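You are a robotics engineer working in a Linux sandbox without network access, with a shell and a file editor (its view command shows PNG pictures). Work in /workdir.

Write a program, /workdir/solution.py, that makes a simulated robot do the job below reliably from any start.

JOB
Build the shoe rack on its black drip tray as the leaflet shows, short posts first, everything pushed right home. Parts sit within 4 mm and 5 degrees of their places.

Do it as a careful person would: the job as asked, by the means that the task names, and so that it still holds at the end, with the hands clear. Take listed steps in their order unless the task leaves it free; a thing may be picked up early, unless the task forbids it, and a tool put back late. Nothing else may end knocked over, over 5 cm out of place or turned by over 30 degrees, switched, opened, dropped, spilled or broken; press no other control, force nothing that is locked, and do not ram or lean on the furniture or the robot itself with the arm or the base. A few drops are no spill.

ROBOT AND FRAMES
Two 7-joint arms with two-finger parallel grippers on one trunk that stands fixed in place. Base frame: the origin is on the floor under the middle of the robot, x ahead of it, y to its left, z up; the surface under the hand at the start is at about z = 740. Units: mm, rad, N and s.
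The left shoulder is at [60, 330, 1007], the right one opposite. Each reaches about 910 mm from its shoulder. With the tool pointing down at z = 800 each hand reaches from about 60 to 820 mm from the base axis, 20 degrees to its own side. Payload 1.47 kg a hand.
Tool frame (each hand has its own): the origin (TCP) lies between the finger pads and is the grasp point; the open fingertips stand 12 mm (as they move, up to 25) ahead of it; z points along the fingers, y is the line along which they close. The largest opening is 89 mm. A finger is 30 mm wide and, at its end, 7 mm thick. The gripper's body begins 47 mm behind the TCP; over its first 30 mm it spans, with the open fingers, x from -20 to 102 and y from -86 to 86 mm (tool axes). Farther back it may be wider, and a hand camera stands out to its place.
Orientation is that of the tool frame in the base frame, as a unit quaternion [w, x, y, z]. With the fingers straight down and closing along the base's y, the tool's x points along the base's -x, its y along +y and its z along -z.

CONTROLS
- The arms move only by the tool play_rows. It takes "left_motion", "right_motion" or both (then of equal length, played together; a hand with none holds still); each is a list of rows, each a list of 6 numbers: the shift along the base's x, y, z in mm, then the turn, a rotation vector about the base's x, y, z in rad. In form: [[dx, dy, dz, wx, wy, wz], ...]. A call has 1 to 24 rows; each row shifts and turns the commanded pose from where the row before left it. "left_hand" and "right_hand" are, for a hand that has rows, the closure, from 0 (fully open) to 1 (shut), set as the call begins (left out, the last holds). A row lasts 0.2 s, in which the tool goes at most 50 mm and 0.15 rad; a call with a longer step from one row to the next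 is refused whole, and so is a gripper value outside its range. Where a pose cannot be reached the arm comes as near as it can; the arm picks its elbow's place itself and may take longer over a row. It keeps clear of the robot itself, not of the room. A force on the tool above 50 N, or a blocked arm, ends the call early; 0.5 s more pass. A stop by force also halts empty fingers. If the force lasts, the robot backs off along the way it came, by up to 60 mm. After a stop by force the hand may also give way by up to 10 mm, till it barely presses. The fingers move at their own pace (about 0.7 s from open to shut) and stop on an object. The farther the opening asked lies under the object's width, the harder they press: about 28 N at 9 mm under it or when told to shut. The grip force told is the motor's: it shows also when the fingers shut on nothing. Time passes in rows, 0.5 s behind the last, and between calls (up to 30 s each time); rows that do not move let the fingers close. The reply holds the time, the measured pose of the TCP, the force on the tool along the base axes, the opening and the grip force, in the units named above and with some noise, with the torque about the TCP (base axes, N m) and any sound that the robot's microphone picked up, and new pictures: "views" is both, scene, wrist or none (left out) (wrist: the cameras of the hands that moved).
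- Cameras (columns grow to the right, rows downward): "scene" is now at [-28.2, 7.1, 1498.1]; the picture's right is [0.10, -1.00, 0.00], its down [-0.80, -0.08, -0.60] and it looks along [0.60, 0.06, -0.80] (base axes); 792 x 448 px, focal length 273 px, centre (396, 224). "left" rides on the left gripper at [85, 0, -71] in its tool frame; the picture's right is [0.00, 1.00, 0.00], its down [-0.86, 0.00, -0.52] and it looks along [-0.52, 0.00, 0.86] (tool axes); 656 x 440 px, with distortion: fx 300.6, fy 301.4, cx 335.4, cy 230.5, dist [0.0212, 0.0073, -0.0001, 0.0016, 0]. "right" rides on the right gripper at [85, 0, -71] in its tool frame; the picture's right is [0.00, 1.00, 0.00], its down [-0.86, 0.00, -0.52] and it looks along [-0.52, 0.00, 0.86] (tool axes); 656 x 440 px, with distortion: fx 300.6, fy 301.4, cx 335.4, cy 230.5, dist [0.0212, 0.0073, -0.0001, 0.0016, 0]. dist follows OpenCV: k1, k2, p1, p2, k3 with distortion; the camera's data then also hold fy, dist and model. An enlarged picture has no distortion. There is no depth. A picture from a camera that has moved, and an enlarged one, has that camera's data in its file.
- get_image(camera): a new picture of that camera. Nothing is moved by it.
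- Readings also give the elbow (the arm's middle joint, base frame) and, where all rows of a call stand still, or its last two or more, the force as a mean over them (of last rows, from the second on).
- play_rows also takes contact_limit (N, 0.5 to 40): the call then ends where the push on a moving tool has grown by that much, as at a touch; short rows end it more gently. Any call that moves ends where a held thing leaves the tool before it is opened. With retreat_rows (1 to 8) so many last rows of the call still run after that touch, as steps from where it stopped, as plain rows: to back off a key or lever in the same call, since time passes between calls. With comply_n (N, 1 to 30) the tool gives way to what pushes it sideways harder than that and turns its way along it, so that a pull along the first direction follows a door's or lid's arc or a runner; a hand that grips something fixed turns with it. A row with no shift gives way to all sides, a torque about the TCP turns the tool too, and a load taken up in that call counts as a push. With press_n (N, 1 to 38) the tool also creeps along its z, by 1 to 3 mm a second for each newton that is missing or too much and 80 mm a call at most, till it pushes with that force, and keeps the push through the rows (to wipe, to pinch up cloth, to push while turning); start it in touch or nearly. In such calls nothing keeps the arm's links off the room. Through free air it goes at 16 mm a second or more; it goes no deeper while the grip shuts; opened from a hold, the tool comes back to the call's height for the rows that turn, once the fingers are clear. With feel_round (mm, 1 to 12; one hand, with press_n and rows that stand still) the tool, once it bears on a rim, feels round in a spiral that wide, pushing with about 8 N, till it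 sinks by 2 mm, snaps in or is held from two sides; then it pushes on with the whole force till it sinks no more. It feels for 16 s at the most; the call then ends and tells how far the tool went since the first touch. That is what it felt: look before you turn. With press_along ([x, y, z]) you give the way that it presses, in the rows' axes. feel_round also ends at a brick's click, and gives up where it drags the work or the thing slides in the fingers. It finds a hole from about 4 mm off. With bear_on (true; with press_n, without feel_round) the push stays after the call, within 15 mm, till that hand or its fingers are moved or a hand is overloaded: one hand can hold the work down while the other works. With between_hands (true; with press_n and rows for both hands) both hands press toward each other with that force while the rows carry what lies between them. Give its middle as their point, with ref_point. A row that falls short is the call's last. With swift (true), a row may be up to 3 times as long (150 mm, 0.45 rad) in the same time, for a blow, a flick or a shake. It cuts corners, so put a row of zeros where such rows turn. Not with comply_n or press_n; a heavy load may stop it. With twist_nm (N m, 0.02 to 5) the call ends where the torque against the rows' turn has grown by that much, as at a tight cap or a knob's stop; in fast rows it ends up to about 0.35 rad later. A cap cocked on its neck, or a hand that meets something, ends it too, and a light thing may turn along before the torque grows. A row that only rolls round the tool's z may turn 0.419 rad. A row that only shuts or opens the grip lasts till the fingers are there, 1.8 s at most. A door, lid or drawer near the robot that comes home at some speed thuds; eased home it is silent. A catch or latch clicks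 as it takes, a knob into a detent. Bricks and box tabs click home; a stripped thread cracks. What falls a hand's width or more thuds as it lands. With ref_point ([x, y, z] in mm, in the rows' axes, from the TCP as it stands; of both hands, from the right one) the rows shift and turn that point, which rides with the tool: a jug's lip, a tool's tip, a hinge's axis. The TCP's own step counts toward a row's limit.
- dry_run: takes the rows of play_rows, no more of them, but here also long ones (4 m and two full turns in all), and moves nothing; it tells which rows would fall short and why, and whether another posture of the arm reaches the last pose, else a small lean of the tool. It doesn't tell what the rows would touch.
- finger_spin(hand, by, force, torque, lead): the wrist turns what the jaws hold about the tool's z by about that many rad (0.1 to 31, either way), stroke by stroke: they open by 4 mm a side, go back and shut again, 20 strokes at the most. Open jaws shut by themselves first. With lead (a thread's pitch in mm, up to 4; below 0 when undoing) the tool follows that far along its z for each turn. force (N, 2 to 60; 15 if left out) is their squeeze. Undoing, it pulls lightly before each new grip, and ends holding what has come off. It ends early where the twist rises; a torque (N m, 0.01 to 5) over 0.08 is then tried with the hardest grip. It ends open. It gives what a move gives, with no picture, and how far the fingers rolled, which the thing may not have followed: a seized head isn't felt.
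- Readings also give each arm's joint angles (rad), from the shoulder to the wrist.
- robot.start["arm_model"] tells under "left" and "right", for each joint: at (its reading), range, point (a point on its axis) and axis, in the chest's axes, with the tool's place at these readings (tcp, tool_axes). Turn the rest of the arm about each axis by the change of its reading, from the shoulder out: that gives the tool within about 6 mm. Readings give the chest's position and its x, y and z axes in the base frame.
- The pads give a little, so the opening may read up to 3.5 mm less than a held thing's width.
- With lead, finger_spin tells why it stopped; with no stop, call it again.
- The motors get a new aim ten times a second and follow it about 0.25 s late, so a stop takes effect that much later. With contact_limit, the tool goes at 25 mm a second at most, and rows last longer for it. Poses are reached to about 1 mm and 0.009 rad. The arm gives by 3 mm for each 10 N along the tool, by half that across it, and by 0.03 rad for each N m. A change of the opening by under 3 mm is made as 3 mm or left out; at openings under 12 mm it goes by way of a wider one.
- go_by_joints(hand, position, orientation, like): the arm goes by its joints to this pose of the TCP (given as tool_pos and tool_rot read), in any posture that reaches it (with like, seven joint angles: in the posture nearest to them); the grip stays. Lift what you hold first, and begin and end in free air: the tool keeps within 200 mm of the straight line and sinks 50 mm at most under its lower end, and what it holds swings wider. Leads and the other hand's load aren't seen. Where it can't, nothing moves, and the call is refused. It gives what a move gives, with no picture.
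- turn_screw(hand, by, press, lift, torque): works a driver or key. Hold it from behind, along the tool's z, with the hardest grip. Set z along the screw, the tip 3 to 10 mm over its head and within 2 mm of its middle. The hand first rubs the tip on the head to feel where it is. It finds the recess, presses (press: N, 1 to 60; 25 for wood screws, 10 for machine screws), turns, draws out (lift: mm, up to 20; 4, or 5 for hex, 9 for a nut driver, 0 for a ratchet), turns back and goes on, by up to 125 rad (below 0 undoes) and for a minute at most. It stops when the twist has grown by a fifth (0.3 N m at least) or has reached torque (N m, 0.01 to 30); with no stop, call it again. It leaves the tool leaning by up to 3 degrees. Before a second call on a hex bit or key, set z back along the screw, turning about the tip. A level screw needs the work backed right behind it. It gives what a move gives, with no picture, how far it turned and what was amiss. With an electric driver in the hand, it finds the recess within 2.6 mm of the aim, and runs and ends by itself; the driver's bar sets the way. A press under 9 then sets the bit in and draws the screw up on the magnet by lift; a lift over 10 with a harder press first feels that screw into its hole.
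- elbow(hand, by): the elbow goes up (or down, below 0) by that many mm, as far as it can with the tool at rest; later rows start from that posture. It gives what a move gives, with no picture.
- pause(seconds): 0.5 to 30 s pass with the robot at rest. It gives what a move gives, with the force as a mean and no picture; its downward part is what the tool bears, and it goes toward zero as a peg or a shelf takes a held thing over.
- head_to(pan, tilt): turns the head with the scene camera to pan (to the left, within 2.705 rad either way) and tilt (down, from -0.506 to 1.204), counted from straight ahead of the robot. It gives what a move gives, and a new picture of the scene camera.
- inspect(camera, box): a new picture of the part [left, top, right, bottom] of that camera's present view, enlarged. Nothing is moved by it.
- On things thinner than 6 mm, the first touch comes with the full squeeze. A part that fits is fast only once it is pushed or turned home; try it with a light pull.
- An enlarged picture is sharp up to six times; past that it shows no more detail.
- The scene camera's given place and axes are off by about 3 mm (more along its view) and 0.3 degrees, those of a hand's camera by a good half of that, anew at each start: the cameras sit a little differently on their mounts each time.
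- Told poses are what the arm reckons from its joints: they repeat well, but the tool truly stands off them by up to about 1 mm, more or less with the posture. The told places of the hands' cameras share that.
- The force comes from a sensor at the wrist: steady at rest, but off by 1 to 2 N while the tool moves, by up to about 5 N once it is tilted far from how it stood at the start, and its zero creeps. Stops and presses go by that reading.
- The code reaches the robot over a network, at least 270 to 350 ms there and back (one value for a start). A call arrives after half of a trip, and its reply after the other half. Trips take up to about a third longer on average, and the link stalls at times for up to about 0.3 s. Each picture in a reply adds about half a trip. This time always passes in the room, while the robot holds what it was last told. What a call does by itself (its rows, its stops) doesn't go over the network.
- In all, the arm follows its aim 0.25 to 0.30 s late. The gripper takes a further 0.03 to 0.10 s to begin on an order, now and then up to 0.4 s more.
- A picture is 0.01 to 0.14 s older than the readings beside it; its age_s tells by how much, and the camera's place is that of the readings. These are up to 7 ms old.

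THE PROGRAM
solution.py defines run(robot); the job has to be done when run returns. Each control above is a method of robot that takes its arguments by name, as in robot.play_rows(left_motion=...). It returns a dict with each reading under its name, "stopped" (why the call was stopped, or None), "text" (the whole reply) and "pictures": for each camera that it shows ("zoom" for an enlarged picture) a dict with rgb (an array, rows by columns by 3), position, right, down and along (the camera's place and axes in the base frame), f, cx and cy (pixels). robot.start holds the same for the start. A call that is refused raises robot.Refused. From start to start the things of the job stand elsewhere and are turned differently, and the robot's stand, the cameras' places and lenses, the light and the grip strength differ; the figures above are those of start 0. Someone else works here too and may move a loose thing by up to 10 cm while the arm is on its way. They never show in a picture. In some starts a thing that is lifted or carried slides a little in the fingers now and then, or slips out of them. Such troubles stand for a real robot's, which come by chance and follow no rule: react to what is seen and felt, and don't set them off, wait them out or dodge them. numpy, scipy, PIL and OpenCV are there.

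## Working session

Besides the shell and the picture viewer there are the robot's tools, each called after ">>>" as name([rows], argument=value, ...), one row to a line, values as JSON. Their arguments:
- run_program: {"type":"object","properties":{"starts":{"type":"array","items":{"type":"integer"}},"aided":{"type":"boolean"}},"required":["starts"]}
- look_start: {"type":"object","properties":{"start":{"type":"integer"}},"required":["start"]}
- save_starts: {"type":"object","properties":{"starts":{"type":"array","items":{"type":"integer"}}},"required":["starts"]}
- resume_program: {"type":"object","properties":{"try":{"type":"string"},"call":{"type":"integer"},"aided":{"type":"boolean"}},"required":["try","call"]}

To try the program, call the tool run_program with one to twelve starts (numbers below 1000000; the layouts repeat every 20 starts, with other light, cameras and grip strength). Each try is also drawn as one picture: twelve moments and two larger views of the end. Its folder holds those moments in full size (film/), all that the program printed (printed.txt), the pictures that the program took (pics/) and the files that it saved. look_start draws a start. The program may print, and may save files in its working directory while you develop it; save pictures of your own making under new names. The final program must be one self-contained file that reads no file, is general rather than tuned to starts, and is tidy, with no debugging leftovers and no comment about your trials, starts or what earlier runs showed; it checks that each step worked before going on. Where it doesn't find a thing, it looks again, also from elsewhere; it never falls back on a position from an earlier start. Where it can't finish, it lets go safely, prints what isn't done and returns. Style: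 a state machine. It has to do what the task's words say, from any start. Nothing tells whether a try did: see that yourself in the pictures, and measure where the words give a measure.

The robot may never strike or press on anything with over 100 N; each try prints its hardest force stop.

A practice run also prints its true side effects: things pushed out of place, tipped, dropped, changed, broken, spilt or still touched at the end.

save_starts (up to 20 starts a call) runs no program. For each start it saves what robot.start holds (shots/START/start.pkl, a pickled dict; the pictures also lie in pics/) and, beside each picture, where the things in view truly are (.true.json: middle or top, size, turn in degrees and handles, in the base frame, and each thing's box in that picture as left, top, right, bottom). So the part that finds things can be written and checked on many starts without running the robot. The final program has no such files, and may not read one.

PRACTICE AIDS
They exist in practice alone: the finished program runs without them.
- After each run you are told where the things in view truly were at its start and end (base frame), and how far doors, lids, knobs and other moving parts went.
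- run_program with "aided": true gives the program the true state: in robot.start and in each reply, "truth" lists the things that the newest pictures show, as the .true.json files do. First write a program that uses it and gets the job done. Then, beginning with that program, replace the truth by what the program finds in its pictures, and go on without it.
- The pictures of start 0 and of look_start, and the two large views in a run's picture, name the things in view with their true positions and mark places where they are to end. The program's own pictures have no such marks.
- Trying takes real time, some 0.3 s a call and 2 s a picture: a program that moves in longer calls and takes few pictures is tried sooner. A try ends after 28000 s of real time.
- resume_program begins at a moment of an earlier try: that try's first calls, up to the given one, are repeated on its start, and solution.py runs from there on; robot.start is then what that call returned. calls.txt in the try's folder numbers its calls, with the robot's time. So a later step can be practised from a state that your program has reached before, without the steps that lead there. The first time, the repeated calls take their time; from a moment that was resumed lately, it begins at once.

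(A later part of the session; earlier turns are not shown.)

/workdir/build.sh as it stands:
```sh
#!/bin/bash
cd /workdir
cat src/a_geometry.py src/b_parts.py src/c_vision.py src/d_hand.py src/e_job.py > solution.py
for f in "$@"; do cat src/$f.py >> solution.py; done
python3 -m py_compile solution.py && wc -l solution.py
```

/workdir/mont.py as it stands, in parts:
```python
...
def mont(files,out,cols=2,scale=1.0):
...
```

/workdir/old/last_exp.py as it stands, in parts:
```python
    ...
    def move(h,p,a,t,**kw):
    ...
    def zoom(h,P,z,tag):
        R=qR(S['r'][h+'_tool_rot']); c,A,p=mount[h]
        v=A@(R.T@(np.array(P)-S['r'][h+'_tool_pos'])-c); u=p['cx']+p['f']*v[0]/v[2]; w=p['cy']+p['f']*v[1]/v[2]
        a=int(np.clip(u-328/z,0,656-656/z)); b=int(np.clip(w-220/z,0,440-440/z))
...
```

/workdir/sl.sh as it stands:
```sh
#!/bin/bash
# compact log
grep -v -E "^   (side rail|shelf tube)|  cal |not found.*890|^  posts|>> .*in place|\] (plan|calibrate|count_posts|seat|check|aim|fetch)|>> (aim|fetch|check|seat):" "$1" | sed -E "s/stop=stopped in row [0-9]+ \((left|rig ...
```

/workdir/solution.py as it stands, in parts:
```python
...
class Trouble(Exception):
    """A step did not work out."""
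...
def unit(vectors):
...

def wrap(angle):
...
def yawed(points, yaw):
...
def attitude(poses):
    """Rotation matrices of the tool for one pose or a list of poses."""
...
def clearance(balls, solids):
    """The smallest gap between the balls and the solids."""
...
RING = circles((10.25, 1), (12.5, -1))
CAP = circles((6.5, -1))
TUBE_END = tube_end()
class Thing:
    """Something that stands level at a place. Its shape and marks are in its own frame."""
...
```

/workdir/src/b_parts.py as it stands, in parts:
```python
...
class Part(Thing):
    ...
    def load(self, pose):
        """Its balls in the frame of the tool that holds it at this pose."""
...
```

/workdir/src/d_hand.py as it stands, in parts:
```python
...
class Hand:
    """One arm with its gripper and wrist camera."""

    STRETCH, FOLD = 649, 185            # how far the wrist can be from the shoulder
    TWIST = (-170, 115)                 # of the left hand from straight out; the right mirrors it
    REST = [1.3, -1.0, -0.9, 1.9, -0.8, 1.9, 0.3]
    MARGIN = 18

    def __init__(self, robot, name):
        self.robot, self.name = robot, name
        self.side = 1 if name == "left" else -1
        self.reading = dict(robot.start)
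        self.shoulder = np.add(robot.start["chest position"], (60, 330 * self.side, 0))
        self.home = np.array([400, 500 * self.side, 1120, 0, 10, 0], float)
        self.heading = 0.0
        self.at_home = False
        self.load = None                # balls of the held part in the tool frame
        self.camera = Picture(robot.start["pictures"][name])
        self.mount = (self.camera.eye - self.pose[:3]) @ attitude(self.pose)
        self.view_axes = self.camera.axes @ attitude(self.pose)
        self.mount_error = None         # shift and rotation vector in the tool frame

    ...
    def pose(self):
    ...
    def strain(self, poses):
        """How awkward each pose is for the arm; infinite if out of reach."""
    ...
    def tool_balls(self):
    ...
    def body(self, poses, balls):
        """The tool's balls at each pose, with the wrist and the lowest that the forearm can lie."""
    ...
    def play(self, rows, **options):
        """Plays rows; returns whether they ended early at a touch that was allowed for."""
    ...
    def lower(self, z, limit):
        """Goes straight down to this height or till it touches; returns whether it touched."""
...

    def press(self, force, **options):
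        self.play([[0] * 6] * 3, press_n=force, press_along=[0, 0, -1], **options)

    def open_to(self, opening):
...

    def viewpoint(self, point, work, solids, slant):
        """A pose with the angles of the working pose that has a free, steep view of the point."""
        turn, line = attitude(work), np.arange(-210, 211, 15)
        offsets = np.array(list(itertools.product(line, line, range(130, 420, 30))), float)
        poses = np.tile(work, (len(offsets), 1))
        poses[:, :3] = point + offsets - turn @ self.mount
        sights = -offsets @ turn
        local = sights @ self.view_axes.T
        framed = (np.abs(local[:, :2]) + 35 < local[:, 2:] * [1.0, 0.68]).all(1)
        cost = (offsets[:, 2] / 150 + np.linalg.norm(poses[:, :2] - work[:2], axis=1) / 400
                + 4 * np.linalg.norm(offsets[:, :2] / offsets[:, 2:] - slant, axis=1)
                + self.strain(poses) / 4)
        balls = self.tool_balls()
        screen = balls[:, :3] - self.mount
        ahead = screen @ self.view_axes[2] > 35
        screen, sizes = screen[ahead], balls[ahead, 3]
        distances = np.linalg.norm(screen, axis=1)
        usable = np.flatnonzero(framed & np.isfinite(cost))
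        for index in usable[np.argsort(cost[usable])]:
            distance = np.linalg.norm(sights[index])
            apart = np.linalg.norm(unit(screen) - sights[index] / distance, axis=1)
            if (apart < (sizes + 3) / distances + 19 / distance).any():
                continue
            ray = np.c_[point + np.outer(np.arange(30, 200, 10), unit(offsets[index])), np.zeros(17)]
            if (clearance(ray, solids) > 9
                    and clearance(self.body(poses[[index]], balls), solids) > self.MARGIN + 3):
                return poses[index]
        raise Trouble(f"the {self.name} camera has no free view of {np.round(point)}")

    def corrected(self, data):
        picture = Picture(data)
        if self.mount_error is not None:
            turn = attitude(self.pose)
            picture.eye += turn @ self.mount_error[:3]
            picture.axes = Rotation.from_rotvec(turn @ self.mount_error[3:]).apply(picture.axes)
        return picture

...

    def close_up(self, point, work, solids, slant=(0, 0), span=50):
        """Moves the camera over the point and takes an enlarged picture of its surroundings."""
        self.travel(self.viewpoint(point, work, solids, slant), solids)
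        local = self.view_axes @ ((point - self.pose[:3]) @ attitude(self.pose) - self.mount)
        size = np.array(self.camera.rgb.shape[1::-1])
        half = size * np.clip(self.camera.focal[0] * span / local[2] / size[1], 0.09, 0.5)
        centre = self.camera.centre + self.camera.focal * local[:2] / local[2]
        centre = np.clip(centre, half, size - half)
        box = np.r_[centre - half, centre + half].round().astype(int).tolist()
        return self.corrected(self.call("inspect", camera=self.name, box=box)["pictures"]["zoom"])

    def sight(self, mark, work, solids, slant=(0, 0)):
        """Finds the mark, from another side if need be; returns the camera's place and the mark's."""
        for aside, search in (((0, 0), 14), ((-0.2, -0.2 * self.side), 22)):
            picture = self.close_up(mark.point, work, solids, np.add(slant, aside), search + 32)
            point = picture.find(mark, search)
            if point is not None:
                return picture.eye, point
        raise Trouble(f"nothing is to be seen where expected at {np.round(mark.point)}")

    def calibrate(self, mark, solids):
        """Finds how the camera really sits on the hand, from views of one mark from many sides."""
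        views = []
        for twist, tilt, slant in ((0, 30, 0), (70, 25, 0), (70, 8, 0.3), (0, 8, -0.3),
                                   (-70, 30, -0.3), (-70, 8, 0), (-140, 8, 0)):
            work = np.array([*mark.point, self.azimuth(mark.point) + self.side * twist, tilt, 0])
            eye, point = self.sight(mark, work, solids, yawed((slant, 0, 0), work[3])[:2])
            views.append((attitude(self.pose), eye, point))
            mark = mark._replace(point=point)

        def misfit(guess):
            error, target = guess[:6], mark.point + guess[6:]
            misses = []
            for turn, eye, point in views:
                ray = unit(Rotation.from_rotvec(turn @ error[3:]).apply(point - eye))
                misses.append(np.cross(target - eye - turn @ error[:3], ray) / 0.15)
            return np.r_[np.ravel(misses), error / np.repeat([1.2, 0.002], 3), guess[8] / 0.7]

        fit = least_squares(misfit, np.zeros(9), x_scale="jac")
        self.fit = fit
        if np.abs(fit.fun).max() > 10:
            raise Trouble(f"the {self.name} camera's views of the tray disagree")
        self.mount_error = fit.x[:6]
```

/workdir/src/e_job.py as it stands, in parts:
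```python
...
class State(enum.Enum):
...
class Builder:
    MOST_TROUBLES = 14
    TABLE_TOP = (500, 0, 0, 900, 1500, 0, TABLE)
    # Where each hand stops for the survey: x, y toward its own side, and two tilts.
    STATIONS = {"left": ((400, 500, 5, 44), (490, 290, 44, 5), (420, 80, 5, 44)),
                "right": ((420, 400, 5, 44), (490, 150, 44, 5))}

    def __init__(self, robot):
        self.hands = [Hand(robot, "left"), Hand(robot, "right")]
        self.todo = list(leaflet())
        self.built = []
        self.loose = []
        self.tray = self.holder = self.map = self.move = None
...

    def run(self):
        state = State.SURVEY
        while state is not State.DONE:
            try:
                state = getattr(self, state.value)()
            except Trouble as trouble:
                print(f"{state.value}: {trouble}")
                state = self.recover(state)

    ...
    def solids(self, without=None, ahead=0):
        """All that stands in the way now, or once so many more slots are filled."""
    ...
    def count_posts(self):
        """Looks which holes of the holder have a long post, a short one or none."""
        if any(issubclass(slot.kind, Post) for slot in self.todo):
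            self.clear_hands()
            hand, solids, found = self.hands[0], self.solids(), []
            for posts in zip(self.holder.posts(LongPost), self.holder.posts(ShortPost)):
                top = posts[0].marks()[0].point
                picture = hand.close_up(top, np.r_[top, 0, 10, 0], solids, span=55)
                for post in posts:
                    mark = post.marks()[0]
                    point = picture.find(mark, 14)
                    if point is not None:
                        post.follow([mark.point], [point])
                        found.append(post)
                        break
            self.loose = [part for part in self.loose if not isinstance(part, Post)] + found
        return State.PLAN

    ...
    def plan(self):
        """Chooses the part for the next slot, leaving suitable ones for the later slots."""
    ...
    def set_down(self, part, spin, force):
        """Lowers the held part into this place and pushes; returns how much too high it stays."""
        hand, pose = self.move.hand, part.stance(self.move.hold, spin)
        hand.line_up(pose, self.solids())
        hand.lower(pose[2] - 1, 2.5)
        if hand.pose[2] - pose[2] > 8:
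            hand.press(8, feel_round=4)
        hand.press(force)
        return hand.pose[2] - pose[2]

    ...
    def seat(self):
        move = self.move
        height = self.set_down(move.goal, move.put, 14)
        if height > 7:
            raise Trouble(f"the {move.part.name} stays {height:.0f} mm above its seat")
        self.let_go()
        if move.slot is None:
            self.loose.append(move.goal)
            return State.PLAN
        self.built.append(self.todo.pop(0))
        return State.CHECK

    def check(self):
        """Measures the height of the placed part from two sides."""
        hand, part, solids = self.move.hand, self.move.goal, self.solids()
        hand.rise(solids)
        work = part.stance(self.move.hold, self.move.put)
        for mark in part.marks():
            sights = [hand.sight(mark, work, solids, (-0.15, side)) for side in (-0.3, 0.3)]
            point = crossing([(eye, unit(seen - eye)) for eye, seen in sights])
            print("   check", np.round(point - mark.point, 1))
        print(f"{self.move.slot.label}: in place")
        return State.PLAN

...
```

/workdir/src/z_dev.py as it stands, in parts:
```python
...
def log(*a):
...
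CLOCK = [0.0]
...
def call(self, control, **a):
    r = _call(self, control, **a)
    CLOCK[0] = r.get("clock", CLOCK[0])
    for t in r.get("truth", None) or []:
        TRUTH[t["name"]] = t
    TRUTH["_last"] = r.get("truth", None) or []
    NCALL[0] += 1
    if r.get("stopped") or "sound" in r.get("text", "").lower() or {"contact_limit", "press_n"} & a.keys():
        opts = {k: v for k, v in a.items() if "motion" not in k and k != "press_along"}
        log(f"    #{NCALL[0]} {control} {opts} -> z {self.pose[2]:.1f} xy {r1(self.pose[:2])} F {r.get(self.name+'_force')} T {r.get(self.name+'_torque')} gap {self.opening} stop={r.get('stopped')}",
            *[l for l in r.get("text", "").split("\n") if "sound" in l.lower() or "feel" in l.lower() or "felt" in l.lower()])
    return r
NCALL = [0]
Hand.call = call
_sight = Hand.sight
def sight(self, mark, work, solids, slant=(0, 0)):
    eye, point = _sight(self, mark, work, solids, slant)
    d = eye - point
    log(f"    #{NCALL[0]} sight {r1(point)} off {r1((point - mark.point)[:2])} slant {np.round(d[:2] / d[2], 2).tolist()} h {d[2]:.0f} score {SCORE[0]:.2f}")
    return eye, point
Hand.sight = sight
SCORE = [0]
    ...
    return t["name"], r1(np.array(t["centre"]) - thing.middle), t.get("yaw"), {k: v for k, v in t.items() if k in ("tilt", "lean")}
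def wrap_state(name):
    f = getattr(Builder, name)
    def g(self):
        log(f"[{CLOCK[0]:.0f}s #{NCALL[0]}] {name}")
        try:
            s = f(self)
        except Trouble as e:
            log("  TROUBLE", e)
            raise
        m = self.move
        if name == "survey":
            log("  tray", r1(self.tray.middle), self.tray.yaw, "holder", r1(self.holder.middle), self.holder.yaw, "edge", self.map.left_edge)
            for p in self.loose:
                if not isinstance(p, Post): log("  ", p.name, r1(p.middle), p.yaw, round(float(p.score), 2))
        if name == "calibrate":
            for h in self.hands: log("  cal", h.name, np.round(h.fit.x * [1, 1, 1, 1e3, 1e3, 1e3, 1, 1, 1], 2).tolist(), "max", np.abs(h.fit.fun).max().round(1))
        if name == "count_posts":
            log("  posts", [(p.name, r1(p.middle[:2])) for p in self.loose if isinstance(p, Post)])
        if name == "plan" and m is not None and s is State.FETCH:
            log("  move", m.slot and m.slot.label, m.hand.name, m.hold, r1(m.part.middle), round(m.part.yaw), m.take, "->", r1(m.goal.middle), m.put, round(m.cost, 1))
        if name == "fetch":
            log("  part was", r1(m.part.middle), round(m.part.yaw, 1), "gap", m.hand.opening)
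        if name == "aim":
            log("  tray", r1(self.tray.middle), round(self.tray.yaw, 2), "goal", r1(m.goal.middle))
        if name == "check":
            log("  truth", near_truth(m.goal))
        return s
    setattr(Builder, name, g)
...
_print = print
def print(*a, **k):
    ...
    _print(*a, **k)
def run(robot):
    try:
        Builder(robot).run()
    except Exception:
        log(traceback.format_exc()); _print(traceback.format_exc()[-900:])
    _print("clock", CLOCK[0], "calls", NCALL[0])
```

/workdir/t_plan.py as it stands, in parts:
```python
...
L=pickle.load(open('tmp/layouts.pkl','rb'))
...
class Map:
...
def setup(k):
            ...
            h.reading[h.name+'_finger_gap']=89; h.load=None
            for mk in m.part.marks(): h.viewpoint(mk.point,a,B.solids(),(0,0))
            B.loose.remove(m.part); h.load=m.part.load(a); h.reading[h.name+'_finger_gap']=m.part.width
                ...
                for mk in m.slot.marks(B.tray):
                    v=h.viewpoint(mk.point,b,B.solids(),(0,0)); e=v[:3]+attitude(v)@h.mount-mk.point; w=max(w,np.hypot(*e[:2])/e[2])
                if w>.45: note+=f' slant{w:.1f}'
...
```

>>> run_program(starts=[1], aided=true)

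```text
start 1: the program ran to its end; ended at 137 s after 38 calls; force stops 0; side effects: none; picture: runs/015_start1/film.png
truly, at the start (base frame, mm): rack drip tray middle [535.0, 3.0, 754.0], turned -96.0 degrees; short post middle [317.0, 125.0, 775.0], turned -86.0 degrees; short post middle [320.0, 80.0, 775.0], turned -86.0 degrees; short post middle [323.0, 36.0, 775.0], turned -86.0 degrees; short post middle [326.0, -8.0, 775.0], turned -86.0 degrees; side rail middle [489.0, 248.0, 762.0], turned -85.0 degrees; side rail middle [482.0, 309.0, 762.0], turned -90.0 degrees; shelf tube middle [458.0, -265.0, 760.0], turned 1.0 degrees; shelf tube middle [459.0, -308.0, 760.0], turned 1.0 degrees; shelf tube middle [459.0, -351.0, 760.0], turned 1.0 degrees; long post middle [305.0, 302.0, 815.0], turned -86.0 degrees; long post middle [308.0, 258.0, 815.0], turned -86.0 degrees; long post middle [311.0, 214.0, 815.0], turned -86.0 degrees; long post middle [314.0, 169.0, 815.0], turned -86.0 degrees; side rail middle [457.0, 392.0, 762.0], turned -92.0 degrees; side rail middle [519.0, 459.0, 762.0], turned 87.0 degrees
truly, at the end (base frame, mm): rack drip tray middle [535.0, 3.0, 754.0], turned -96.0 degrees; short post middle [317.0, 125.0, 775.0], turned -86.0 degrees; short post middle [320.0, 80.0, 775.0], turned -86.0 degrees; short post middle [323.0, 36.0, 775.0], turned -86.0 degrees; short post middle [326.0, -8.0, 775.0], turned -86.0 degrees; side rail middle [489.0, 248.0, 762.0], turned -85.0 degrees; side rail middle [482.0, 309.0, 762.0], turned -90.0 degrees; shelf tube middle [458.0, -265.0, 760.0], turned 1.0 degrees; shelf tube middle [459.0, -308.0, 760.0], turned 1.0 degrees; shelf tube middle [459.0,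 -351.0, 760.0], turned 1.0 degrees; long post middle [305.0, 302.0, 815.0], turned -86.0 degrees; long post middle [308.0, 258.0, 815.0], turned -86.0 degrees; long post middle [311.0, 214.0, 815.0], turned -86.0 degrees; long post middle [314.0, 169.0, 815.0], turned -86.0 degrees; side rail middle [457.0, 392.0, 762.0], turned -92.0 degrees; side rail middle [519.0, 459.0, 762.0], turned 87.0 degrees
3, 300, 1094] 24.4 : row 20 (row 20: joint 1 at its end (1 is at the shoulder); short by 19.0 mm and 0.0 rad)
   [620, -170, 868, -6, 25, 0] SHORT [3.1, -1.3, -1.6, 1.9, -1.7, 1.6, 1.7] [343, 300, 1093] 25.6 an: row 1 (row 1: joint 1 at its end (1 is at the shoulder); short by 18.0 mm and 0.0 rad)
   [480, 320, 850, 0, 25, 0] ok [1.5, -1.5, -1.4, 2.6, -1.7, 1.3, 1.0] [82, 624, 1045] 29.5
   [320, 0, 950, -60, 22, 0] ok [2.3, -1.3, -1.1, 2.5, -1.3, 1.3, 0.7] [288, 496, 1101] 33.0
   [520, -160, 1000, -170, 0, 0] ok [1.0, 0.9, -0.4, 0.7, 0.3, 1.6, -2.2] [222, 132, 1159] 40.1
   [480, 620, 850, 0, 25, 0] ok [0.4, 0.3, -1.1, 2.3, 1.1, 0.6, -1.5] [186, 329, 1277] 48.9
B [-2.0, 1.1, 2.3, 2.0, -0.8, 1.8, 0.3] [-9.1, 572.2, 1165.0] 58.7
   [400, 465, 850, -3, 25, 0] ok [-2.3, 1.6, 1.7, 2.8, -1.6, 1.2, 0.4] [-107, 577, 1009] 61.4
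   [600, 465, 850, -3, 25, 0] ok [-1.6, 1.5, 1.6, 2.1, -1.7, 1.2, 0.5] [107, 623, 1027] 63.6
   [515, 465, 830, -3, 25, 0] ok [-1.9, 1.5, 1.6, 2.4, -1.7, 1.2, 0.5] [20, 625, 1017] 65.2
   [424, -150, 868, -6, 25, 0] ok [-0.0, 1.3, 1.6, 1.8, -1.7, 1.6, 1.7] [344, 288, 1085] 70.1
   [620, -170, 868, -6, 25, 0] ok [0.2, 1.4, 1.5, 1.1, -1.8, 1.4, 1.2] [333, 222, 1054] 73.1
   [480, 320, 850, 0, 25, 0] ok [-1.7, 1.5, 1.7, 2.6, -1.7, 1.3, 1.0] [82, 624, 1050] 77.3
   [320, 0, 950, -60, 22, 0] ok [-0.8, 1.3, 2.0, 2.5, -1.3, 1.3, 0.7] [286, 499, 1102] 81.4
   [520, -160, 1000, -170, 0, 0] ok [0.5, 1.2, 1.6, 0.6, -1.3, 1.9, -1.9] [278, 162, 1121] 87.2
   [480, 620, 850, 0, 25, 0] SHORT [-1.6, 1.6, 1.8, 2.0, -1.4, 1.4, -0.2] [88, 626, 1020] 94.6
C [-0.6, -0.4, 0.1, 2.1, 0.1, 1.4, -0.6] [-4.9, 282.1, 1294.0] 101.6
   [400, 465, 850, -3, 25, 0] ok [-0.2, -0.3, -0.2, 2.9, 0.6, 0.2, -1.0] [18, 329, 1302] 104.2
   [600, 465, 850, -3, 25, 0] ok [-0.1, 0.3, -0.2, 2.2, 0.6, 0.3, -0.8] [186, 348, 1276] 106.5
   [515, 465, 830, -3, 25, 0] ok [-0.2, 0.1, -0.1, 2.5, 0.8, 0.2, -1.1] [140, 347, 1293] 108.0
   [424, -150, 868, -6, 25, 0] ok [1.4, 0.4, -0.4, 1.9, -0.3, 0.6, 1.2] [111, 171, 1253] 112.9
   [620, -170, 868, -6, 25, 0] ok [1.0, 0.9, -0.3, 1.2, -0.1, 0.8, 0.8] [220, 126, 1153] 115.1
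   [480, 320, 850, 0, 25, 0] ok [0.5, -0.1, -0.6, 2.8, -0.5, 0.1, 0.4] [76, 353, 1303] 119.2
   [320, 0, 950, -60, 22, 0] ok [1.3, -0.4, -0.4, 2.6, -0.2, 0.5, -0.0] [56, 404, 1295] 122.7
   [520, -160, 1000, -170, 0, 0] ok [1.0, 0.9, -0.5, 0.7, 0.4, 1.6, -2.3] [219, 128, 1158] 128.3
   [480, 620, 850, 0, 25, 0] ok [0.5, 0.4, -1.2, 2.3, 1.2, 0.7, -1.6] [198, 313, 1270] 137.1
```

```bash
cd /workdir && ls runs/012_start1/pics | sed -n '1,8p;300,304p'; ls runs/012_start1/pics | wc -l; cat runs/012_start1/pics/$(ls runs/012_start1/pics | grep zoom.json | sed -n 50p); ls runs/012_start1/film; cat mont.py; ./sl.sh runs/012_start1/log.txt | sed -n '/near left long/,$p' | grep -v "not found.*810\|sight.*score 0.[789]" | head -90
```

```text
000_left.json
000_left.png
000_right.json
000_right.png
000_scene.json
000_scene.png
005_left.json
005_left.png
354_zoom.png
356_zoom.json
356_zoom.png
376_left.json
376_left.png
658
{"position": [457.3, -150.3, 1151.1], "right": [0.9934, -0.1145, -0.0002], "down": [-0.1138, -0.9873, 0.1106], "along": [-0.0128, -0.1098, -0.9939], "f": 767.5, "cx": 544.7, "cy": 278.6, "age_s": 0.112}00_0s.png
01_62s.png
02_121s.png
03_193s.png
04_313s.png
05_495s.png
06_768s.png
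07_952s.png
08_1176s.png
09_1450s.png
10_1792s.png
11_2128s.png
import sys,cv2,numpy as np
def mont(files,out,cols=2,scale=1.0):
    ims=[cv2.imread(f) if isinstance(f,str) else f for f in files]
    H=max(i.shape[0] for i in ims);W=max(i.shape[1] for i in ims)
    o=[]
    for f,i in zip(files,ims):
        c=np.zeros((H,W,3),np.uint8);c[:i.shape[0],:i.shape[1]]=i
        if isinstance(f,str): cv2.putText(c,f.split('/')[-1][:-4],(4,14),0,.5,(0,0,255),1)
        o.append(c)
    while len(o)%cols:o.append(np.zeros_like(o[0]))
    m=np.vstack([np.hstack(o[k:k+cols]) for k in range(0,len(o),cols)])
    if scale!=1:m=cv2.resize(m,None,fx=scale,fy=scale,interpolation=cv2.INTER_AREA if scale<1 else cv2.INTER_CUBIC)
    cv2.imwrite(out,m)
if __name__=='__main__':
    mont(sys.argv[4:],sys.argv[1],int(sys.argv[2]),float(sys.argv[3]))
  move near left long post left H(0,32,0) [305.3,304.5,815.0] 0 S(255,0) -> [446.2,169.1,893.0] S(330,0) 0.6
    #908 {cl: 6} -> z 872.4 xy [306.2,307.9] F [-0.7,0.9,1.5] gap 27.9 
  part was [305.1,304.3,815.0] 0.0 gap 16.0
  tray [530.0,-0.7,740.0] -6.0 goal [449.3,168.6,893.0]
  set_down at [445.8,171.1,950.3,324.0,32.0,0.0]
    #916 {cl: 2.5} -> z 950.8 xy [445.8,170.5] F [-1.0,1.1,2.0] gap 16.0 TOUCH the commanded pose now lies on the row's line,as far along as the tool got
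    #917 {p: 14} -> z 950.0 xy [447.0,170.3] F [-2.2,1.6,13.0] gap 16.0 
  height -0.3 pose off [1.2,-0.8,-0.3,0.2,0.5,-0.4]
  >>    check [-0.5 -1.4  0.2]
  truth ('long post',[-0.3,-2.6,0.0],-17.0,{'tilt': 0})
  move upper right rail left H(0,25,-60) [520.0,460.0,762.0] 357 S(0,0) -> [513.3,-159.9,970.0] S(0,0) 2.2
    #934 {cl: 6} -> z 778.2 xy [455.8,472.8] F [-0.8,0.7,1.1] gap 32.9 
  part was [519.3,460.1,762.0] 356.7 gap 26.0
  tray [527.9,-0.2,740.0] -6.49 goal [509.8,-159.2,970.0]
  set_down at [447.9,-143.1,987.0,-6.5,25.0,0.0]
    #945 {cl: 2.5} -> z 986.5 xy [447.7,-144.3] F [-0.5,0.4,1.6] gap 26.0 
    #946 {p: 14} -> z 986.0 xy [447.9,-145.8] F [-0.6,1.1,11.6] gap 26.0 
  height -1.0 pose off [0.0,-2.7,-1.0,0.0,0.1,-0.7]
    #953 sight [413.2,-148.4,992.0] off [0.7,-0.3] slant [-0.12,0.4] h 127 score 0.67
  >>    check [ 0.6 -0.3  0.1]
    #957 sight [607.6,-170.5,992.0] off [0.4,-0.2] slant [-0.13,0.27] h 128 score 0.67
  >>    check [0.3 0.2 1.4]
  truth ('side rail',[1.2,3.2,0.0],84.0,{'tilt': 0})
  move upper left rail left H(180,12,0) [456.0,400.0,762.0] 180 S(0,0) -> [546.0,158.8,970.0] S(0,0) 0.3
    #967 {cl: 6} -> z 777.4 xy [455.6,391.3] F [-0.8,0.3,0.9] gap 32.9 
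  part was [457.7,400.5,762.0] 178.3 gap 26.0
  tray [527.9,-2.9,740.0] -6.59 goal [546.3,156.0,970.0]
  set_down at [543.6,147.2,985.3,353.4,12.0,0.0]
    #977 {cl: 2.5} -> z 985.1 xy [543.9,147.5] F [-0.3,0.1,1.6] gap 26.0 TOUCH the commanded pose now lies on the row's line,as far along as the tool got
    #978 {p: 14} -> z 984.9 xy [544.8,146.1] F [-1.0,0.9,13.4] gap 26.0 
  height -0.4 pose off [1.2,-1.1,-0.4,0.1,0.4,0.1]
    #983 sight [643.8,144.6,992.0] off [0.1,-0.2] slant [-0.1,-0.25] h 159 score 0.65
  >>    check [-0.  -0.3  0.6]
  >>    check [ 0.4 -0.4  1. ]
  truth ('side rail',[-0.3,-6.0,0.0],-97.0,{'tilt': 1})
  move upper far tube right H(0,25,0) [460.0,-394.0,760.0] 2 S(0,0) -> [587.5,-9.8,974.0] S(0,0) 0.3
    #993 sight [305.3,-398.3,760.0] off [0.2,-0.2] slant [-0.0,-0.0] h 369 score 0.66
    #995 sight [614.0,-392.0,760.0] off [-1.0,-2.0] slant [0.01,0.0] h 148 score 0.66
    #1000 {cl: 6} -> z 779.9 xy [456.5,-395.7] F [-0.9,0.1,-0.6] gap 27.6 
  part was [459.6,-395.1,760.0] 1.2 gap 15.6
    #1007 sight [607.4,-170.6,992.0] off [0.5,2.6] slant [-0.28,-0.01] h 159 score 0.65
    #1009 sight [643.9,143.5,992.0] off [0.3,-1.2] slant [-0.28,-0.08] h 160 score 0.54
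  tray [528.4,-2.6,740.0] -6.53 goal [588.0,-9.4,974.0]
  set_down at [587.6,-12.8,994.0,83.5,25.0,0.0]
    #1014 {cl: 2.5} -> z 993.7 xy [587.6,-13.1] F [-1.0,0.2,-0.1] gap 15.6 TOUCH the commanded pose now lies on the row's line,as far along as the tool got
    #1015 {p: 14} -> z 993.2 xy [587.2,-12.7] F [-1.0,-0.2,12.6] gap 15.6 
  height -0.8 pose off [-0.4,0.1,-0.8,-0.2,0.4,-0.6]
    #1021 sight [567.9,-162.7,974.0] off [-2.5,0.7] slant [-0.08,-0.2] h 153 score 0.65
  >>    check [-2.2  0.8 -0. ]
    #1025 sight [604.5,143.8,974.0] off [-1.1,-0.8] slant [-0.09,-0.19] h 152 score 0.69
    #1027 sight [605.7,143.9,974.0] off [0.1,-0.7] slant [-0.18,0.28] h 160 score 0.64
  >>    check [-0.5 -0.7  0.2]
  truth ('shelf tube',[-0.0,0.4,-154.0],83.0,{'tilt': 11})
  move upper middle tube right H(0,25,0) [456.0,-266.0,760.0] 0 S(0,-12) -> [528.4,-2.6,974.0] S(0,0) 0.9
    #1031 sight [303.4,-268.2,760.0] off [2.4,-2.2] slant [-0.01,0.0] h 369 score 0.60
    #1033 sight [611.4,-263.2,760.0] off [0.4,2.8] slant [-0.0,-0.11] h 160 score 0.65
    #1037 {cl: 6} -> z 779.8 xy [454.0,-262.1] F [-0.6,-0.3,-0.7] gap 28.3 
  part was [457.4,-265.7,760.0] 0.9 gap 16.0
    #1044 sight [607.2,-171.5,992.0] off [-0.4,1.1] slant [-0.28,-0.01] h 160 score 0.65
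    #1046 sight [643.7,144.0,992.0] off [-0.2,-1.2] slant [-0.28,-0.09] h 159 score 0.55
  tray [528.2,-2.6,740.0] -6.59 goal [528.2,-2.6,974.0]
  set_down at [527.8,-6.0,994.0,83.4,25.0,0.0]
    #1051 {cl: 2.5} -> z 994.1 xy [528.6,-6.6] F [-0.4,0.0,-0.1] gap 16.0 TOUCH the commanded pose now lies on the row's line,as far along as the tool got
    #1052 {p: 14} -> z 993.8 xy [530.1,-5.1] F [-0.7,0.0,14.1] gap 16.0 
  height -0.2 pose off [2.3,0.9,-0.2,-0.1,0.5,-0.6]
    #1057 sight [510.9,-155.7,974.0] off [0.5,0.9] slant [-0.1,-0.21] h 145 score 0.65
  >>    check [0.6 0.9 0.4]
    #1064 sight [546.7,151.0,974.0] off [0.7,-0.4] slant [-0.19,0.29] h 160 score 0.66
  >>    check [ 0.7 -0.5 -0.4]
  truth ('shelf tube',[0.8,-0.4,0.0],83.0,{'tilt': 11})
  move upper near tube right H(0,12,0) [458.0,-308.0,760.0] 0 S(0,0) -> [468.6,4.3,974.0] S(0,0) 0.4
    #1068 sight [304.0,-312.2,760.0] off [1.0,-4.2] slant [-0.0,0.01] h 339 score 0.64
    #1070 sight [612.1,-306.5,760.0] off [-0.9,1.5] slant [-0.0,-0.01] h 129 score 0.67
    #1075 {cl: 6} -> z 778.4 xy [456.8,-309.5] F [-0.3,0.0,-0.5] gap 27.6 
  part was [458.0,-309.3,760.0] 1.1 gap 15.6
    #1082 sight [607.3,-171.6,992.0] off [0.2,1.2] slant [-0.23,0.22] h 131 score 0.62
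  TROUBLE the right arm fell short of its goal
[1986s #1083] put_back
  set_down at [456.4,-309.4,778.3,1.1,12.0,0.0]
    #1086 {cl: 2.5} -> z 796.0 xy [456.8,-308.8] F [0.0,-0.4,-1.1] gap 15.6 
    #1087 {cl: 2.5} -> z 778.6 xy [457.4,-308.8] F [-0.8,-0.3,-0.5] gap 15.6 TOUCH the commanded pose now lies on the row's line,as far along as the tool got
    #1088 {p: 4} -> z 778.5 xy [457.1,-308.8] F [-0.4,-0.6,4.3] gap 15.6 
  height 0.2 pose off [0.7,0.6,0.2,0.1,-0.1,-0.1]
[2007s #1089] survey
  tray [528.0,-4.0,740.0] -6.0 holder [318.0,146.0,740.0] -86.0 edge 631.0
  move upper near tube right H(0,25,0) [458.0,-308.0,760.0] 0 S(0,0) -> [468.3,2.3,974.0] S(0,0) 0.5
    #1121 sight [304.6,-313.5,760.0] off [1.6,-5.5] slant [-0.0,0.01] h 369 score 0.63
    #1123 sight [612.8,-307.3,760.0] off [-0.2,0.7] slant [-0.0,-0.01] h 152 score 0.65
    #1127 {cl: 6} -> z 779.2 xy [454.9,-310.1] F [-0.2,-0.5,-0.9] gap 28.3 
  part was [458.7,-310.4,760.0] 1.1 gap 15.6
```

```bash
cd /workdir && ls src runs | tail -32 && python3 - <<'E'
import json,glob,numpy as np,cv2
from mont import mont
fs=[]
for f in sorted(glob.glob('runs/012_start1/pics/*zoom.json'),key=lambda f:int(f.split('/')[-1].split('_')[0])):
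    d=json.load(open(f)); p=np.array(d['position'])
    for t in ((643.7,144.6,968),(412.8,-149.1,968),(607.4,-171.6,968)):
        v=np.array(t)-p; A=np.array([d['right'],d['down'],d['along']]); l=A@v
        if l[2]<=0: continue
        u=np.array([d['cx'],d['cy']])+d['f']*l[:2]/l[2]
        if np.abs(u-[328,220]).max()<25 and 1080<p[2]<1200 : print(f,t,np.round(-v[:2]/-v[2],2),round(-v[2])); fs.append(f[:-4]+'png')
mont(fs[:9],'tmp/m.png',3,0.6)
E
```

```text
008_start120
008_start140
008_start160
008_start20
008_start40
008_start60
008_start80
009_start1
009_start10
009_start17
009_start5
010_start17
011_start1
011_start10
011_start19
011_start2
011_start5
011_start7
012_start1
013_start1
014_start1
015_start1

src:
a_geometry.py
b_parts.py
c_vision.py
d_hand.py
e_job.py
start0.py
x_reach.py
z_dev.py
runs/012_start1/pics/798_zoom.json (607.4, -171.6, 968) [-0.    0.01] 139
runs/012_start1/pics/807_zoom.json (607.4, -171.6, 968) [-0.01 -0.18] 159
runs/012_start1/pics/809_zoom.json (607.4, -171.6, 968) [-0.12  0.36] 130
runs/012_start1/pics/832_zoom.json (643.7, 144.6, 968) [-0.12 -0.34] 130
runs/012_start1/pics/835_zoom.json (643.7, 144.6, 968) [-0.1   0.19] 160
runs/012_start1/pics/837_zoom.json (643.7, 144.6, 968) [-0.57  0.32] 189
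runs/012_start1/pics/957_zoom.json (412.8, -149.1, 968) [-0.11 -0.33] 129
runs/012_start1/pics/961_zoom.json (412.8, -149.1, 968) [0.01 0.25] 130
runs/012_start1/pics/1002_zoom.json (412.8, -149.1, 968) [ 0.02 -0.26] 159
runs/012_start1/pics/1016_zoom.json (412.8, -149.1, 968) [-0.09  0.33] 153
runs/012_start1/pics/1020_zoom.json (607.4, -171.6, 968) [-0.1   0.22] 153
runs/012_start1/pics/1049_zoom.json (643.7, 144.6, 968) [-0.01  0.21] 153
runs/012_start1/pics/1071_zoom.json (607.4, -171.6, 968) [-0.26 -0.01] 183
runs/012_start1/pics/1073_zoom.json (643.7, 144.6, 968) [-0.25 -0.07] 184
runs/012_start1/pics/1109_zoom.json (607.4, -171.6, 968) [-0.25 -0.01] 184
runs/012_start1/pics/1111_zoom.json (643.7, 144.6, 968) [-0.25 -0.08] 184
runs/012_start1/pics/1145_zoom.json (412.8, -149.1, 968) [-0.2   0.19] 155
runs/012_start1/pics/1147_zoom.json (607.4, -171.6, 968) [-0.2   0.19] 156
runs/012_start1/pics/1198_zoom.json (412.8, -149.1, 968) [ 0.24 -0.02] 184
runs/012_start1/pics/1202_zoom.json (643.7, 144.6, 968) [-0.26 -0.08] 184
```

View /workdir/tmp/m.png

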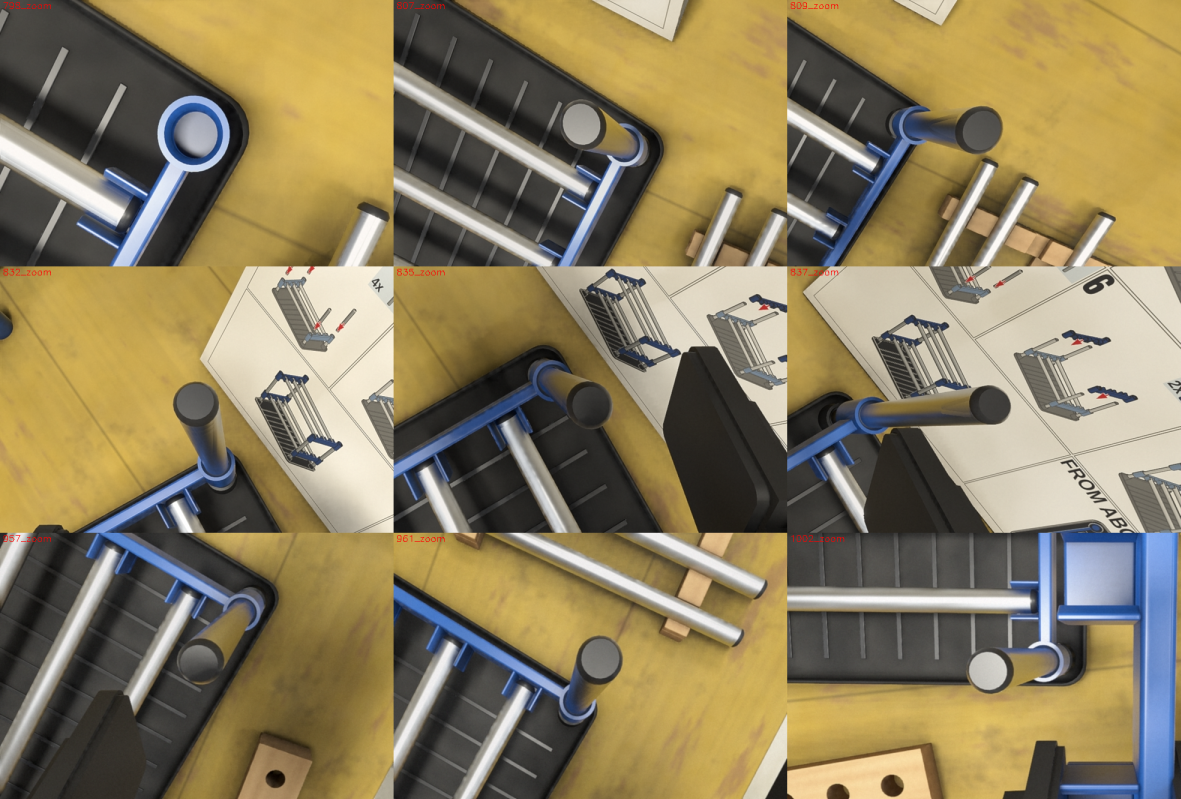

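```bash
cd /workdir && python3 - <<'E'
s=open('src/d_hand.py').read()
s=s.replace("REST = [1.3, -1.0, -0.9, 1.9, -0.8, 1.9, 0.3]","REST = [-1.85, 1.0, 2.25, 1.9, -0.8, 1.9, 0.3]")
s=s.replace("np.array([400, 500 * self.side, 1120, 0, 10, 0], float)","np.array([400, 480 * self.side, 1120, 0, 10, 0], float)")
old=s[s.index("    def viewpoint("):s.index("    def corrected(")]
new='''    def free_sights(self):
        """Directions in the tool frame in which the camera looks past the fingers and their load."""
        grid = itertools.product(np.linspace(-0.72, 0.72, 25), np.linspace(-0.48, 0.48, 17), [1])
        sights = unit(np.array(list(grid)) @ self.view_axes)
        balls = self.tool_balls() - (*self.mount, 0)
        balls = balls[balls[:, :3] @ self.view_axes[2] > 35]
        apart = np.linalg.norm(sights[:, None] - unit(balls[:, :3]), axis=2)
        return sights[(apart > (balls[:, 3] + 3) / np.linalg.norm(balls[:, :3], axis=1) + 0.12).all(1)]

    def viewpoint(self, point, work, solids, slant, leeway):
        """A pose with a free, steep view of the point; with leeway its angles may leave the work's."""
        sights, distances = self.free_sights(), np.arange(135, 440, 25)
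        choices = [work[3:]]
        if leeway:
            choices += [(work[3] + turn, tilt, 0) for turn in range(-135, 181, 45) for tilt in (15, 30)]
        options = []
        for angles in choices:
            turn = attitude([0, 0, 0, *angles])
            rays = -sights @ turn.T
            costs = (4 * np.linalg.norm(rays[:, :2] / np.maximum(rays[:, 2:], 0.1) - slant, axis=1)
                     + 2 * np.linalg.norm(sights - self.view_axes[2], axis=1)
                     + np.abs(angles - work[3:]) @ [1 / 120, 1 / 50, 1 / 50])
            for index in np.argsort(costs)[:60]:
                options += [(costs[index] + distance / 150, *rays[index],
                             *(point + distance * rays[index] - turn @ self.mount), *angles)
                            for distance in distances]
        costs, rays, poses = np.split(np.array(options), [1, 4], axis=1)
        costs = costs[:, 0] + self.strain(poses) / 3
        for index in np.argsort(costs)[:np.isfinite(costs).sum()]:
            ray = np.c_[point + np.outer(np.arange(30, 200, 10), rays[index]), np.zeros(17)]
            if clearance(ray, solids) > 9 and clearance(
                    self.body(poses[[index]], self.tool_balls()), solids) > self.MARGIN + 3:
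                return poses[index]
        raise Trouble(f"the {self.name} camera has no free view of {np.round(point)}")

'''
s=s.replace(old,new)
s=s.replace('''    def close_up(self, point, work, solids, slant=(0, 0), span=50):''','''    def close_up(self, point, work, solids, slant=(0, 0), span=50, leeway=True):''')
s=s.replace("self.viewpoint(point, work, solids, slant), solids)","self.viewpoint(point, work, solids, slant, leeway), solids)")
s=s.replace("def sight(self, mark, work, solids, slant=(0, 0)):","def sight(self, mark, work, solids, slant=(0, 0), leeway=True):")
s=s.replace('''            picture = self.close_up(mark.point, work, solids, np.add(slant, aside), search + 32)
''','''            picture = self.close_up(mark.point, work, solids, np.add(slant, aside), search + 32,
                                    leeway)
''')
s=s.replace("(((0, 0), 14), ((-0.2, -0.2 * self.side), 22))","(((0, 0), 14), ((-0.1, -0.1 * self.side), 22))")
s=s.replace("yawed((slant, 0, 0), work[3])[:2])\n","yawed((slant, 0, 0), work[3])[:2], False)\n")
s=s.replace('''    def press(self, force, **options):
        self.play([[0] * 6] * 3, press_n=force, press_along=[0, 0, -1], **options)
''','''    def press(self, force, circle=0, **options):
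        """Pushes straight down, at will going round a small circle and back to its middle."""
        path = [yawed((circle, 0, 0), yaw) for yaw in range(0, 405, 45)] if circle else []
        steps = np.diff([(0, 0, 0), *path, *[(0, 0, 0)] * 3], axis=0)
        self.play(np.hstack([steps, 0 * steps]), press_n=force, press_along=[0, 0, -1], **options)
''')
open('src/d_hand.py','w').write(s)

s=open('src/e_job.py').read()
s=s.replace('''        if hand.pose[2] - pose[2] > 8:
            hand.press(8, feel_round=4)
''','''        for search in ({}, {"circle": 1.5}, {"circle": 3}, {"feel_round": 4}):
            if hand.pose[2] - pose[2] > 6:
                hand.press(7, **search)
''')
s=s.replace('''            sights = [hand.sight(mark, work, solids, (-0.15, side)) for side in (-0.3, 0.3)]
''','''            sights = [hand.sight(mark, work, solids, yawed((slant, 0, 0), mark.yaw)[:2])
                      for slant in (-0.18, 0.18)]
''')
s=s.replace("if height > 7:","if height > 6:")
s=s.replace("np.r_[top, 0, 10, 0]","np.r_[top, 0, 20, 0]")
s=s.replace('(400, 500, 5, 44)','(400, 480, 5, 44)')
open('src/e_job.py','w').write(s)

s=open('t_plan.py').read()
s=s.replace("h.viewpoint(mk.point,a,B.solids(),(0,0))","h.viewpoint(mk.point,a,B.solids(),(0,0),True)").replace("v=h.viewpoint(mk.point,b,B.solids(),(0,0));","v=h.viewpoint(mk.point,b,B.solids(),(0,0),True); note+=(f' d{wrap(v[3:5]-b[3:5]).round().astype(int).tolist()}' if abs(wrap(v[3]-b[3]))>1 else '');")
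open('t_plan.py','w').write(s)

s=open('src/z_dev.py').read()
s=s.replace("def sight(self, mark, work, solids, slant=(0, 0)):\n    eye, point = _sight(self, mark, work, solids, slant)","def sight(self, mark, work, solids, *a, **k):\n    eye, point = _sight(self, mark, work, solids, *a, **k)")
s=s.replace('''score {SCORE[0]:.2f}")
    return eye''','''score {SCORE[0]:.2f} tilt {self.pose[4]:.0f} pic {NPIC[0]}")
    return eye''')
s=s.replace('''    NCALL[0] += 1
''','''    NCALL[0] += 1
    NPIC[0] += len(r.get("pictures") or {})
    TRACE.append(dict(n=NCALL[0], control=control, hand=self.name, clock=CLOCK[0], pose=self.pose, gap=self.opening, load=self.load is not None, state=STATE[0], truth=r.get("truth"),
                      joints=self.reading[self.name + "_joint angles"], elbow=self.reading[self.name + "_elbow"], force=r.get(self.name + "_force"), grip=r.get(self.name + "_gripper_force")))
    odd = [l for l in r.get("text", "").split("\\n") if l and not l.startswith(("left_", "right_", "clock", "chest", "head", "stopped in")) and "joints allow" not in l]
    if odd and control not in ("inspect", "get_image"): log(f"    #{NCALL[0]} TEXT", *[l[:200] for l in odd], self.reading[self.name + "_joint angles"])
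''')
s=s.replace("NCALL = [0]","NCALL = [0]; NPIC = [0]; TRACE = []; STATE = ['']")
s=s.replace('''if r.get("stopped") or "sound" in r.get("text", "").lower() or {''','''if r.get("stopped") or {''')
s=s.replace('''stop={r.get('stopped')}",
            *[l for l in r.get("text", "").split("\\n") if "sound" in l.lower() or "feel" in l.lower() or "felt" in l.lower()])''','''stop={r.get('stopped')}", f"rows {len(a.get(self.name + '_motion', []))}")''')
s=s.replace('''        log(f"[{CLOCK[0]:.0f}s #{NCALL[0]}] {name}")
''','''        log(f"[{CLOCK[0]:.0f}s #{NCALL[0]}] {name}")
        STATE[0] = name
        snapshot(self, name)
''')
s=s.replace('''def wrap_state(name):''','''import io, zlib, base64
class _P(pickle.Pickler):
    def persistent_id(self, o):
        if o is ROBOT[0]: return "robot"
        if isinstance(o, type) and globals().get(o.__name__) is o and o.__module__ == Thing.__module__: return "g:" + o.__name__
        if isinstance(o, State): return "s:" + o.value
        if o is RING or o is CAP or o is TUBE_END: return "g:" + ("RING" if o is RING else "CAP" if o is CAP else "TUBE_END")
class _U(pickle.Unpickler):
    def persistent_load(self, k):
        return ROBOT[0] if k == "robot" else State(k[2:]) if k[0] == "s" else globals()[k[2:]]
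ROBOT = [None]
SNAPS = {}
def freeze(o, memo):
    if o is ROBOT[0]: return ("robot",)
    if id(o) in memo: return ("ref", memo[id(o)])
    if isinstance(o, type): return ("cls", o.__name__)
    if o is RING or o is CAP or o is TUBE_END: return ("cls", "RING" if o is RING else "CAP" if o is CAP else "TUBE_END")
    if isinstance(o, tuple) and hasattr(o, "_fields"): return ("nt", type(o).__name__, [freeze(x, memo) for x in o])
    if isinstance(o, (list, tuple)): return (type(o).__name__, [freeze(x, memo) for x in o])
    if isinstance(o, dict): return (type(o).__name__ if type(o) is Counter else "dict", [(freeze(k, memo), freeze(v, memo)) for k, v in o.items() if k not in ("pictures", "truth", "arm_model")])
    if type(o).__module__ == Thing.__module__ and hasattr(o, "__dict__") and not isinstance(o, enum.Enum):
        memo[id(o)] = n = len(memo)
        d = {k: v for k, v in vars(o).items() if k not in ("views", "fit")}
        if isinstance(o, Picture): d["rgb"] = o.rgb[:, :, :0]
        if isinstance(o, Survey): d["free"] = np.minimum(o.free, 60).astype(np.uint8) // 4 * 4
        return ("obj", n, type(o).__name__, {k: freeze(v, memo) for k, v in d.items()})
    return ("raw", o)
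def thaw(f, memo):
    k = f[0]
    if k == "robot": return ROBOT[0]
    if k == "ref": return memo[f[1]]
    if k == "cls": return globals()[f[1]]
    if k == "nt": return globals()[f[1]](*[thaw(x, memo) for x in f[2]])
    if k in ("list", "tuple"): return {"list": list, "tuple": tuple}[k](thaw(x, memo) for x in f[1])
    if k in ("dict", "Counter"): return {"dict": dict, "Counter": Counter}[k]({thaw(a, memo): thaw(b, memo) for a, b in f[1]})
    if k == "obj":
        memo[f[1]] = o = object.__new__(globals()[f[2]])
        for a, b in f[3].items(): setattr(o, a, thaw(b, memo))
        return o
    return f[1]
def snapshot(B, name):
    SNAPS[NCALL[0], name] = base64.b64encode(zlib.compress(pickle.dumps(freeze(B, {})))).decode()
    if name in ("plan", "survey", "finish"): dump()
def dump():
    pickle.dump(TRACE, open("trace.pkl", "wb")); pickle.dump(SNAPS, open("snaps.pkl", "wb"))
def wrap_state(name):''')
a=s.index("class _P(pickle.Pickler)"); b=s.index("ROBOT = [None]"); s=s[:a]+s[b:]
s=s.replace('''    try:
        Builder(robot).run()
''','''    ROBOT[0] = robot
    try:
        if RESUME is None:
            Builder(robot).run()
        else:
            NCALL[0], name, blob = RESUME
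            B = thaw(pickle.loads(zlib.decompress(base64.b64decode(blob))), {})
            for h in B.hands: h.reading.update({k: v for k, v in robot.start.items() if k != "pictures"})
            B.run(State(name))
''')
s=s.replace('''    _print("clock"''','''    dump()
    _print("clock"''')
s=s.replace("def run(robot):","RESUME = None\ndef run(robot):")
s=s.replace('''for h in self.hands: log("  cal"''','''for h in self.hands:
                if hasattr(h, "fit"): log("  cal"''')
open('src/z_dev.py','w').write(s)
s=open('src/e_job.py').read()
s=s.replace('''    def run(self):
        state = State.SURVEY
''','''    def run(self, state=State.SURVEY):
''')
open('src/e_job.py','w').write(s)
E
cat > resume.py <<'E'
# usage: resume.py RUN CALL STATE  -> appends the snapshot to solution.py (build with z_dev first)
import sys,pickle
S=pickle.load(open(f'runs/{sys.argv[1]}/snaps.pkl','rb'))
k=(int(sys.argv[2]),sys.argv[3])
open('solution.py','a').write(f"\nRESUME = {(k[0],k[1],S[k])!r}\n")
E
./build.sh z_dev; (python3 t_plan.py 0 4 5 > tmp/p1.txt 2>&1 & python3 t_plan.py 10 12 18 > tmp/p2.txt 2>&1; wait); cat tmp/p1.txt tmp/p2.txt
cat > t_snap.py <<'E'
import os; os.chdir('/workdir')
src=open('t_plan.py').read().split("if __name__")[0]
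exec(src); os.chdir('tmp'); exec(open('../src/z_dev.py').read()); os.chdir('..')
B=setup(1); ROBOT[0]=B.hands[0].robot; del B.map; B.map=None; B.map=Map(B,L[1]); os.chdir('tmp'); B.plan(); snapshot(B,'x'); b=SNAPS[0,'x']; C=thaw(pickle.loads(zlib.decompress(base64.b64decode(b))),{})
_print(len(b),C.move.hand in C.hands,C.move.part in C.loose,C.todo[0].label)
E
python3 t_snap.py
```

```text
1155 solution.py
0 17s pR1 pL1 pR1 pR1 rL2 d[135, 15] rL0 d[-45, 5] tR1 tR1 d[-45, 5] tR1 d[-45, 5] pR0 pL0 pR0 pL0 rL2 rL0 tR1 d[-45, 5] tR1 d[-45, 5] tR0 d[-45, 5]
4 17s pR1 pL1 pR1 pR1 rL4[-12,0,5>-141] d[135, 27] slant0.5 rL0 tR1 d[-45, 5] tR0 d[-45, 5] tR1 d[-45, 5] pR0 pL0 pL0 pL0 rL5[-12,0,-26>-141] d[90, 27] d[135, 42] rL0 tR1 d[-45, -7] tR1 d[-45, -7] tR0 d[-45, 5]
5 20s pR1 pL1 pR1 pL1 rL6[-12,0,-1>-151] d[90, 27] d[-180, 27] rL0 d[-45, 5] tR2 d[-45, 5] slant0.5 tR1 d[-45, 5] slant0.5 tR1 d[-45, -7] d[-45, -7] slant0.5 pR0 pL1 pL0 pL0 STAGEL0 rR0 rL0 tR2 NOVIEW tR2 NOVIEW tR1 NOVIEW
10 21s pR1 pL1 pR1 pR1 STAGEL4[-12,0,-16>-165] rL1 rL0 d[-45, 5] tR1 d[-45, 5] tR1 d[-45, -7] d[-45, -7] tR1 d[-45, 5] pR0 pL1 d[-45, -2] pR0 pL0 STAGEL6[-12,0,5>-165] rL2 rL2 tR1 d[-45, 5] tR1 d[-45, 5] d[-45, 5] tR0 d[-45, 5] d[-45, 5]
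12 19s pR1 pL1 pR1 pR1 STAGEL1 rR2 rL0 tR1 d[-45, 5] tR1 d[-45, -7] d[-45, -7] tR1 d[-45, 5] pR0 pL0 d[-45, -2] pR0 pL0 STAGEL2 rR5[12,60,-168>13] rL0 tR1 d[-45, 5] tR1 d[-45, 5] d[-45, 5] tR0 d[-45, 5] d[-45, 5]
18 16s pR1 pL1 pR1 pL1 rL0 rL0 tL1 tR1 slant0.5 tR1 d[-45, 5] pR0 pL0 pR0 pL0 rL3 d[135, 15] rL0 tR1 NOVIEW tR1 NOVIEW tR0 NOVIEW
4952 True True far right short post
```

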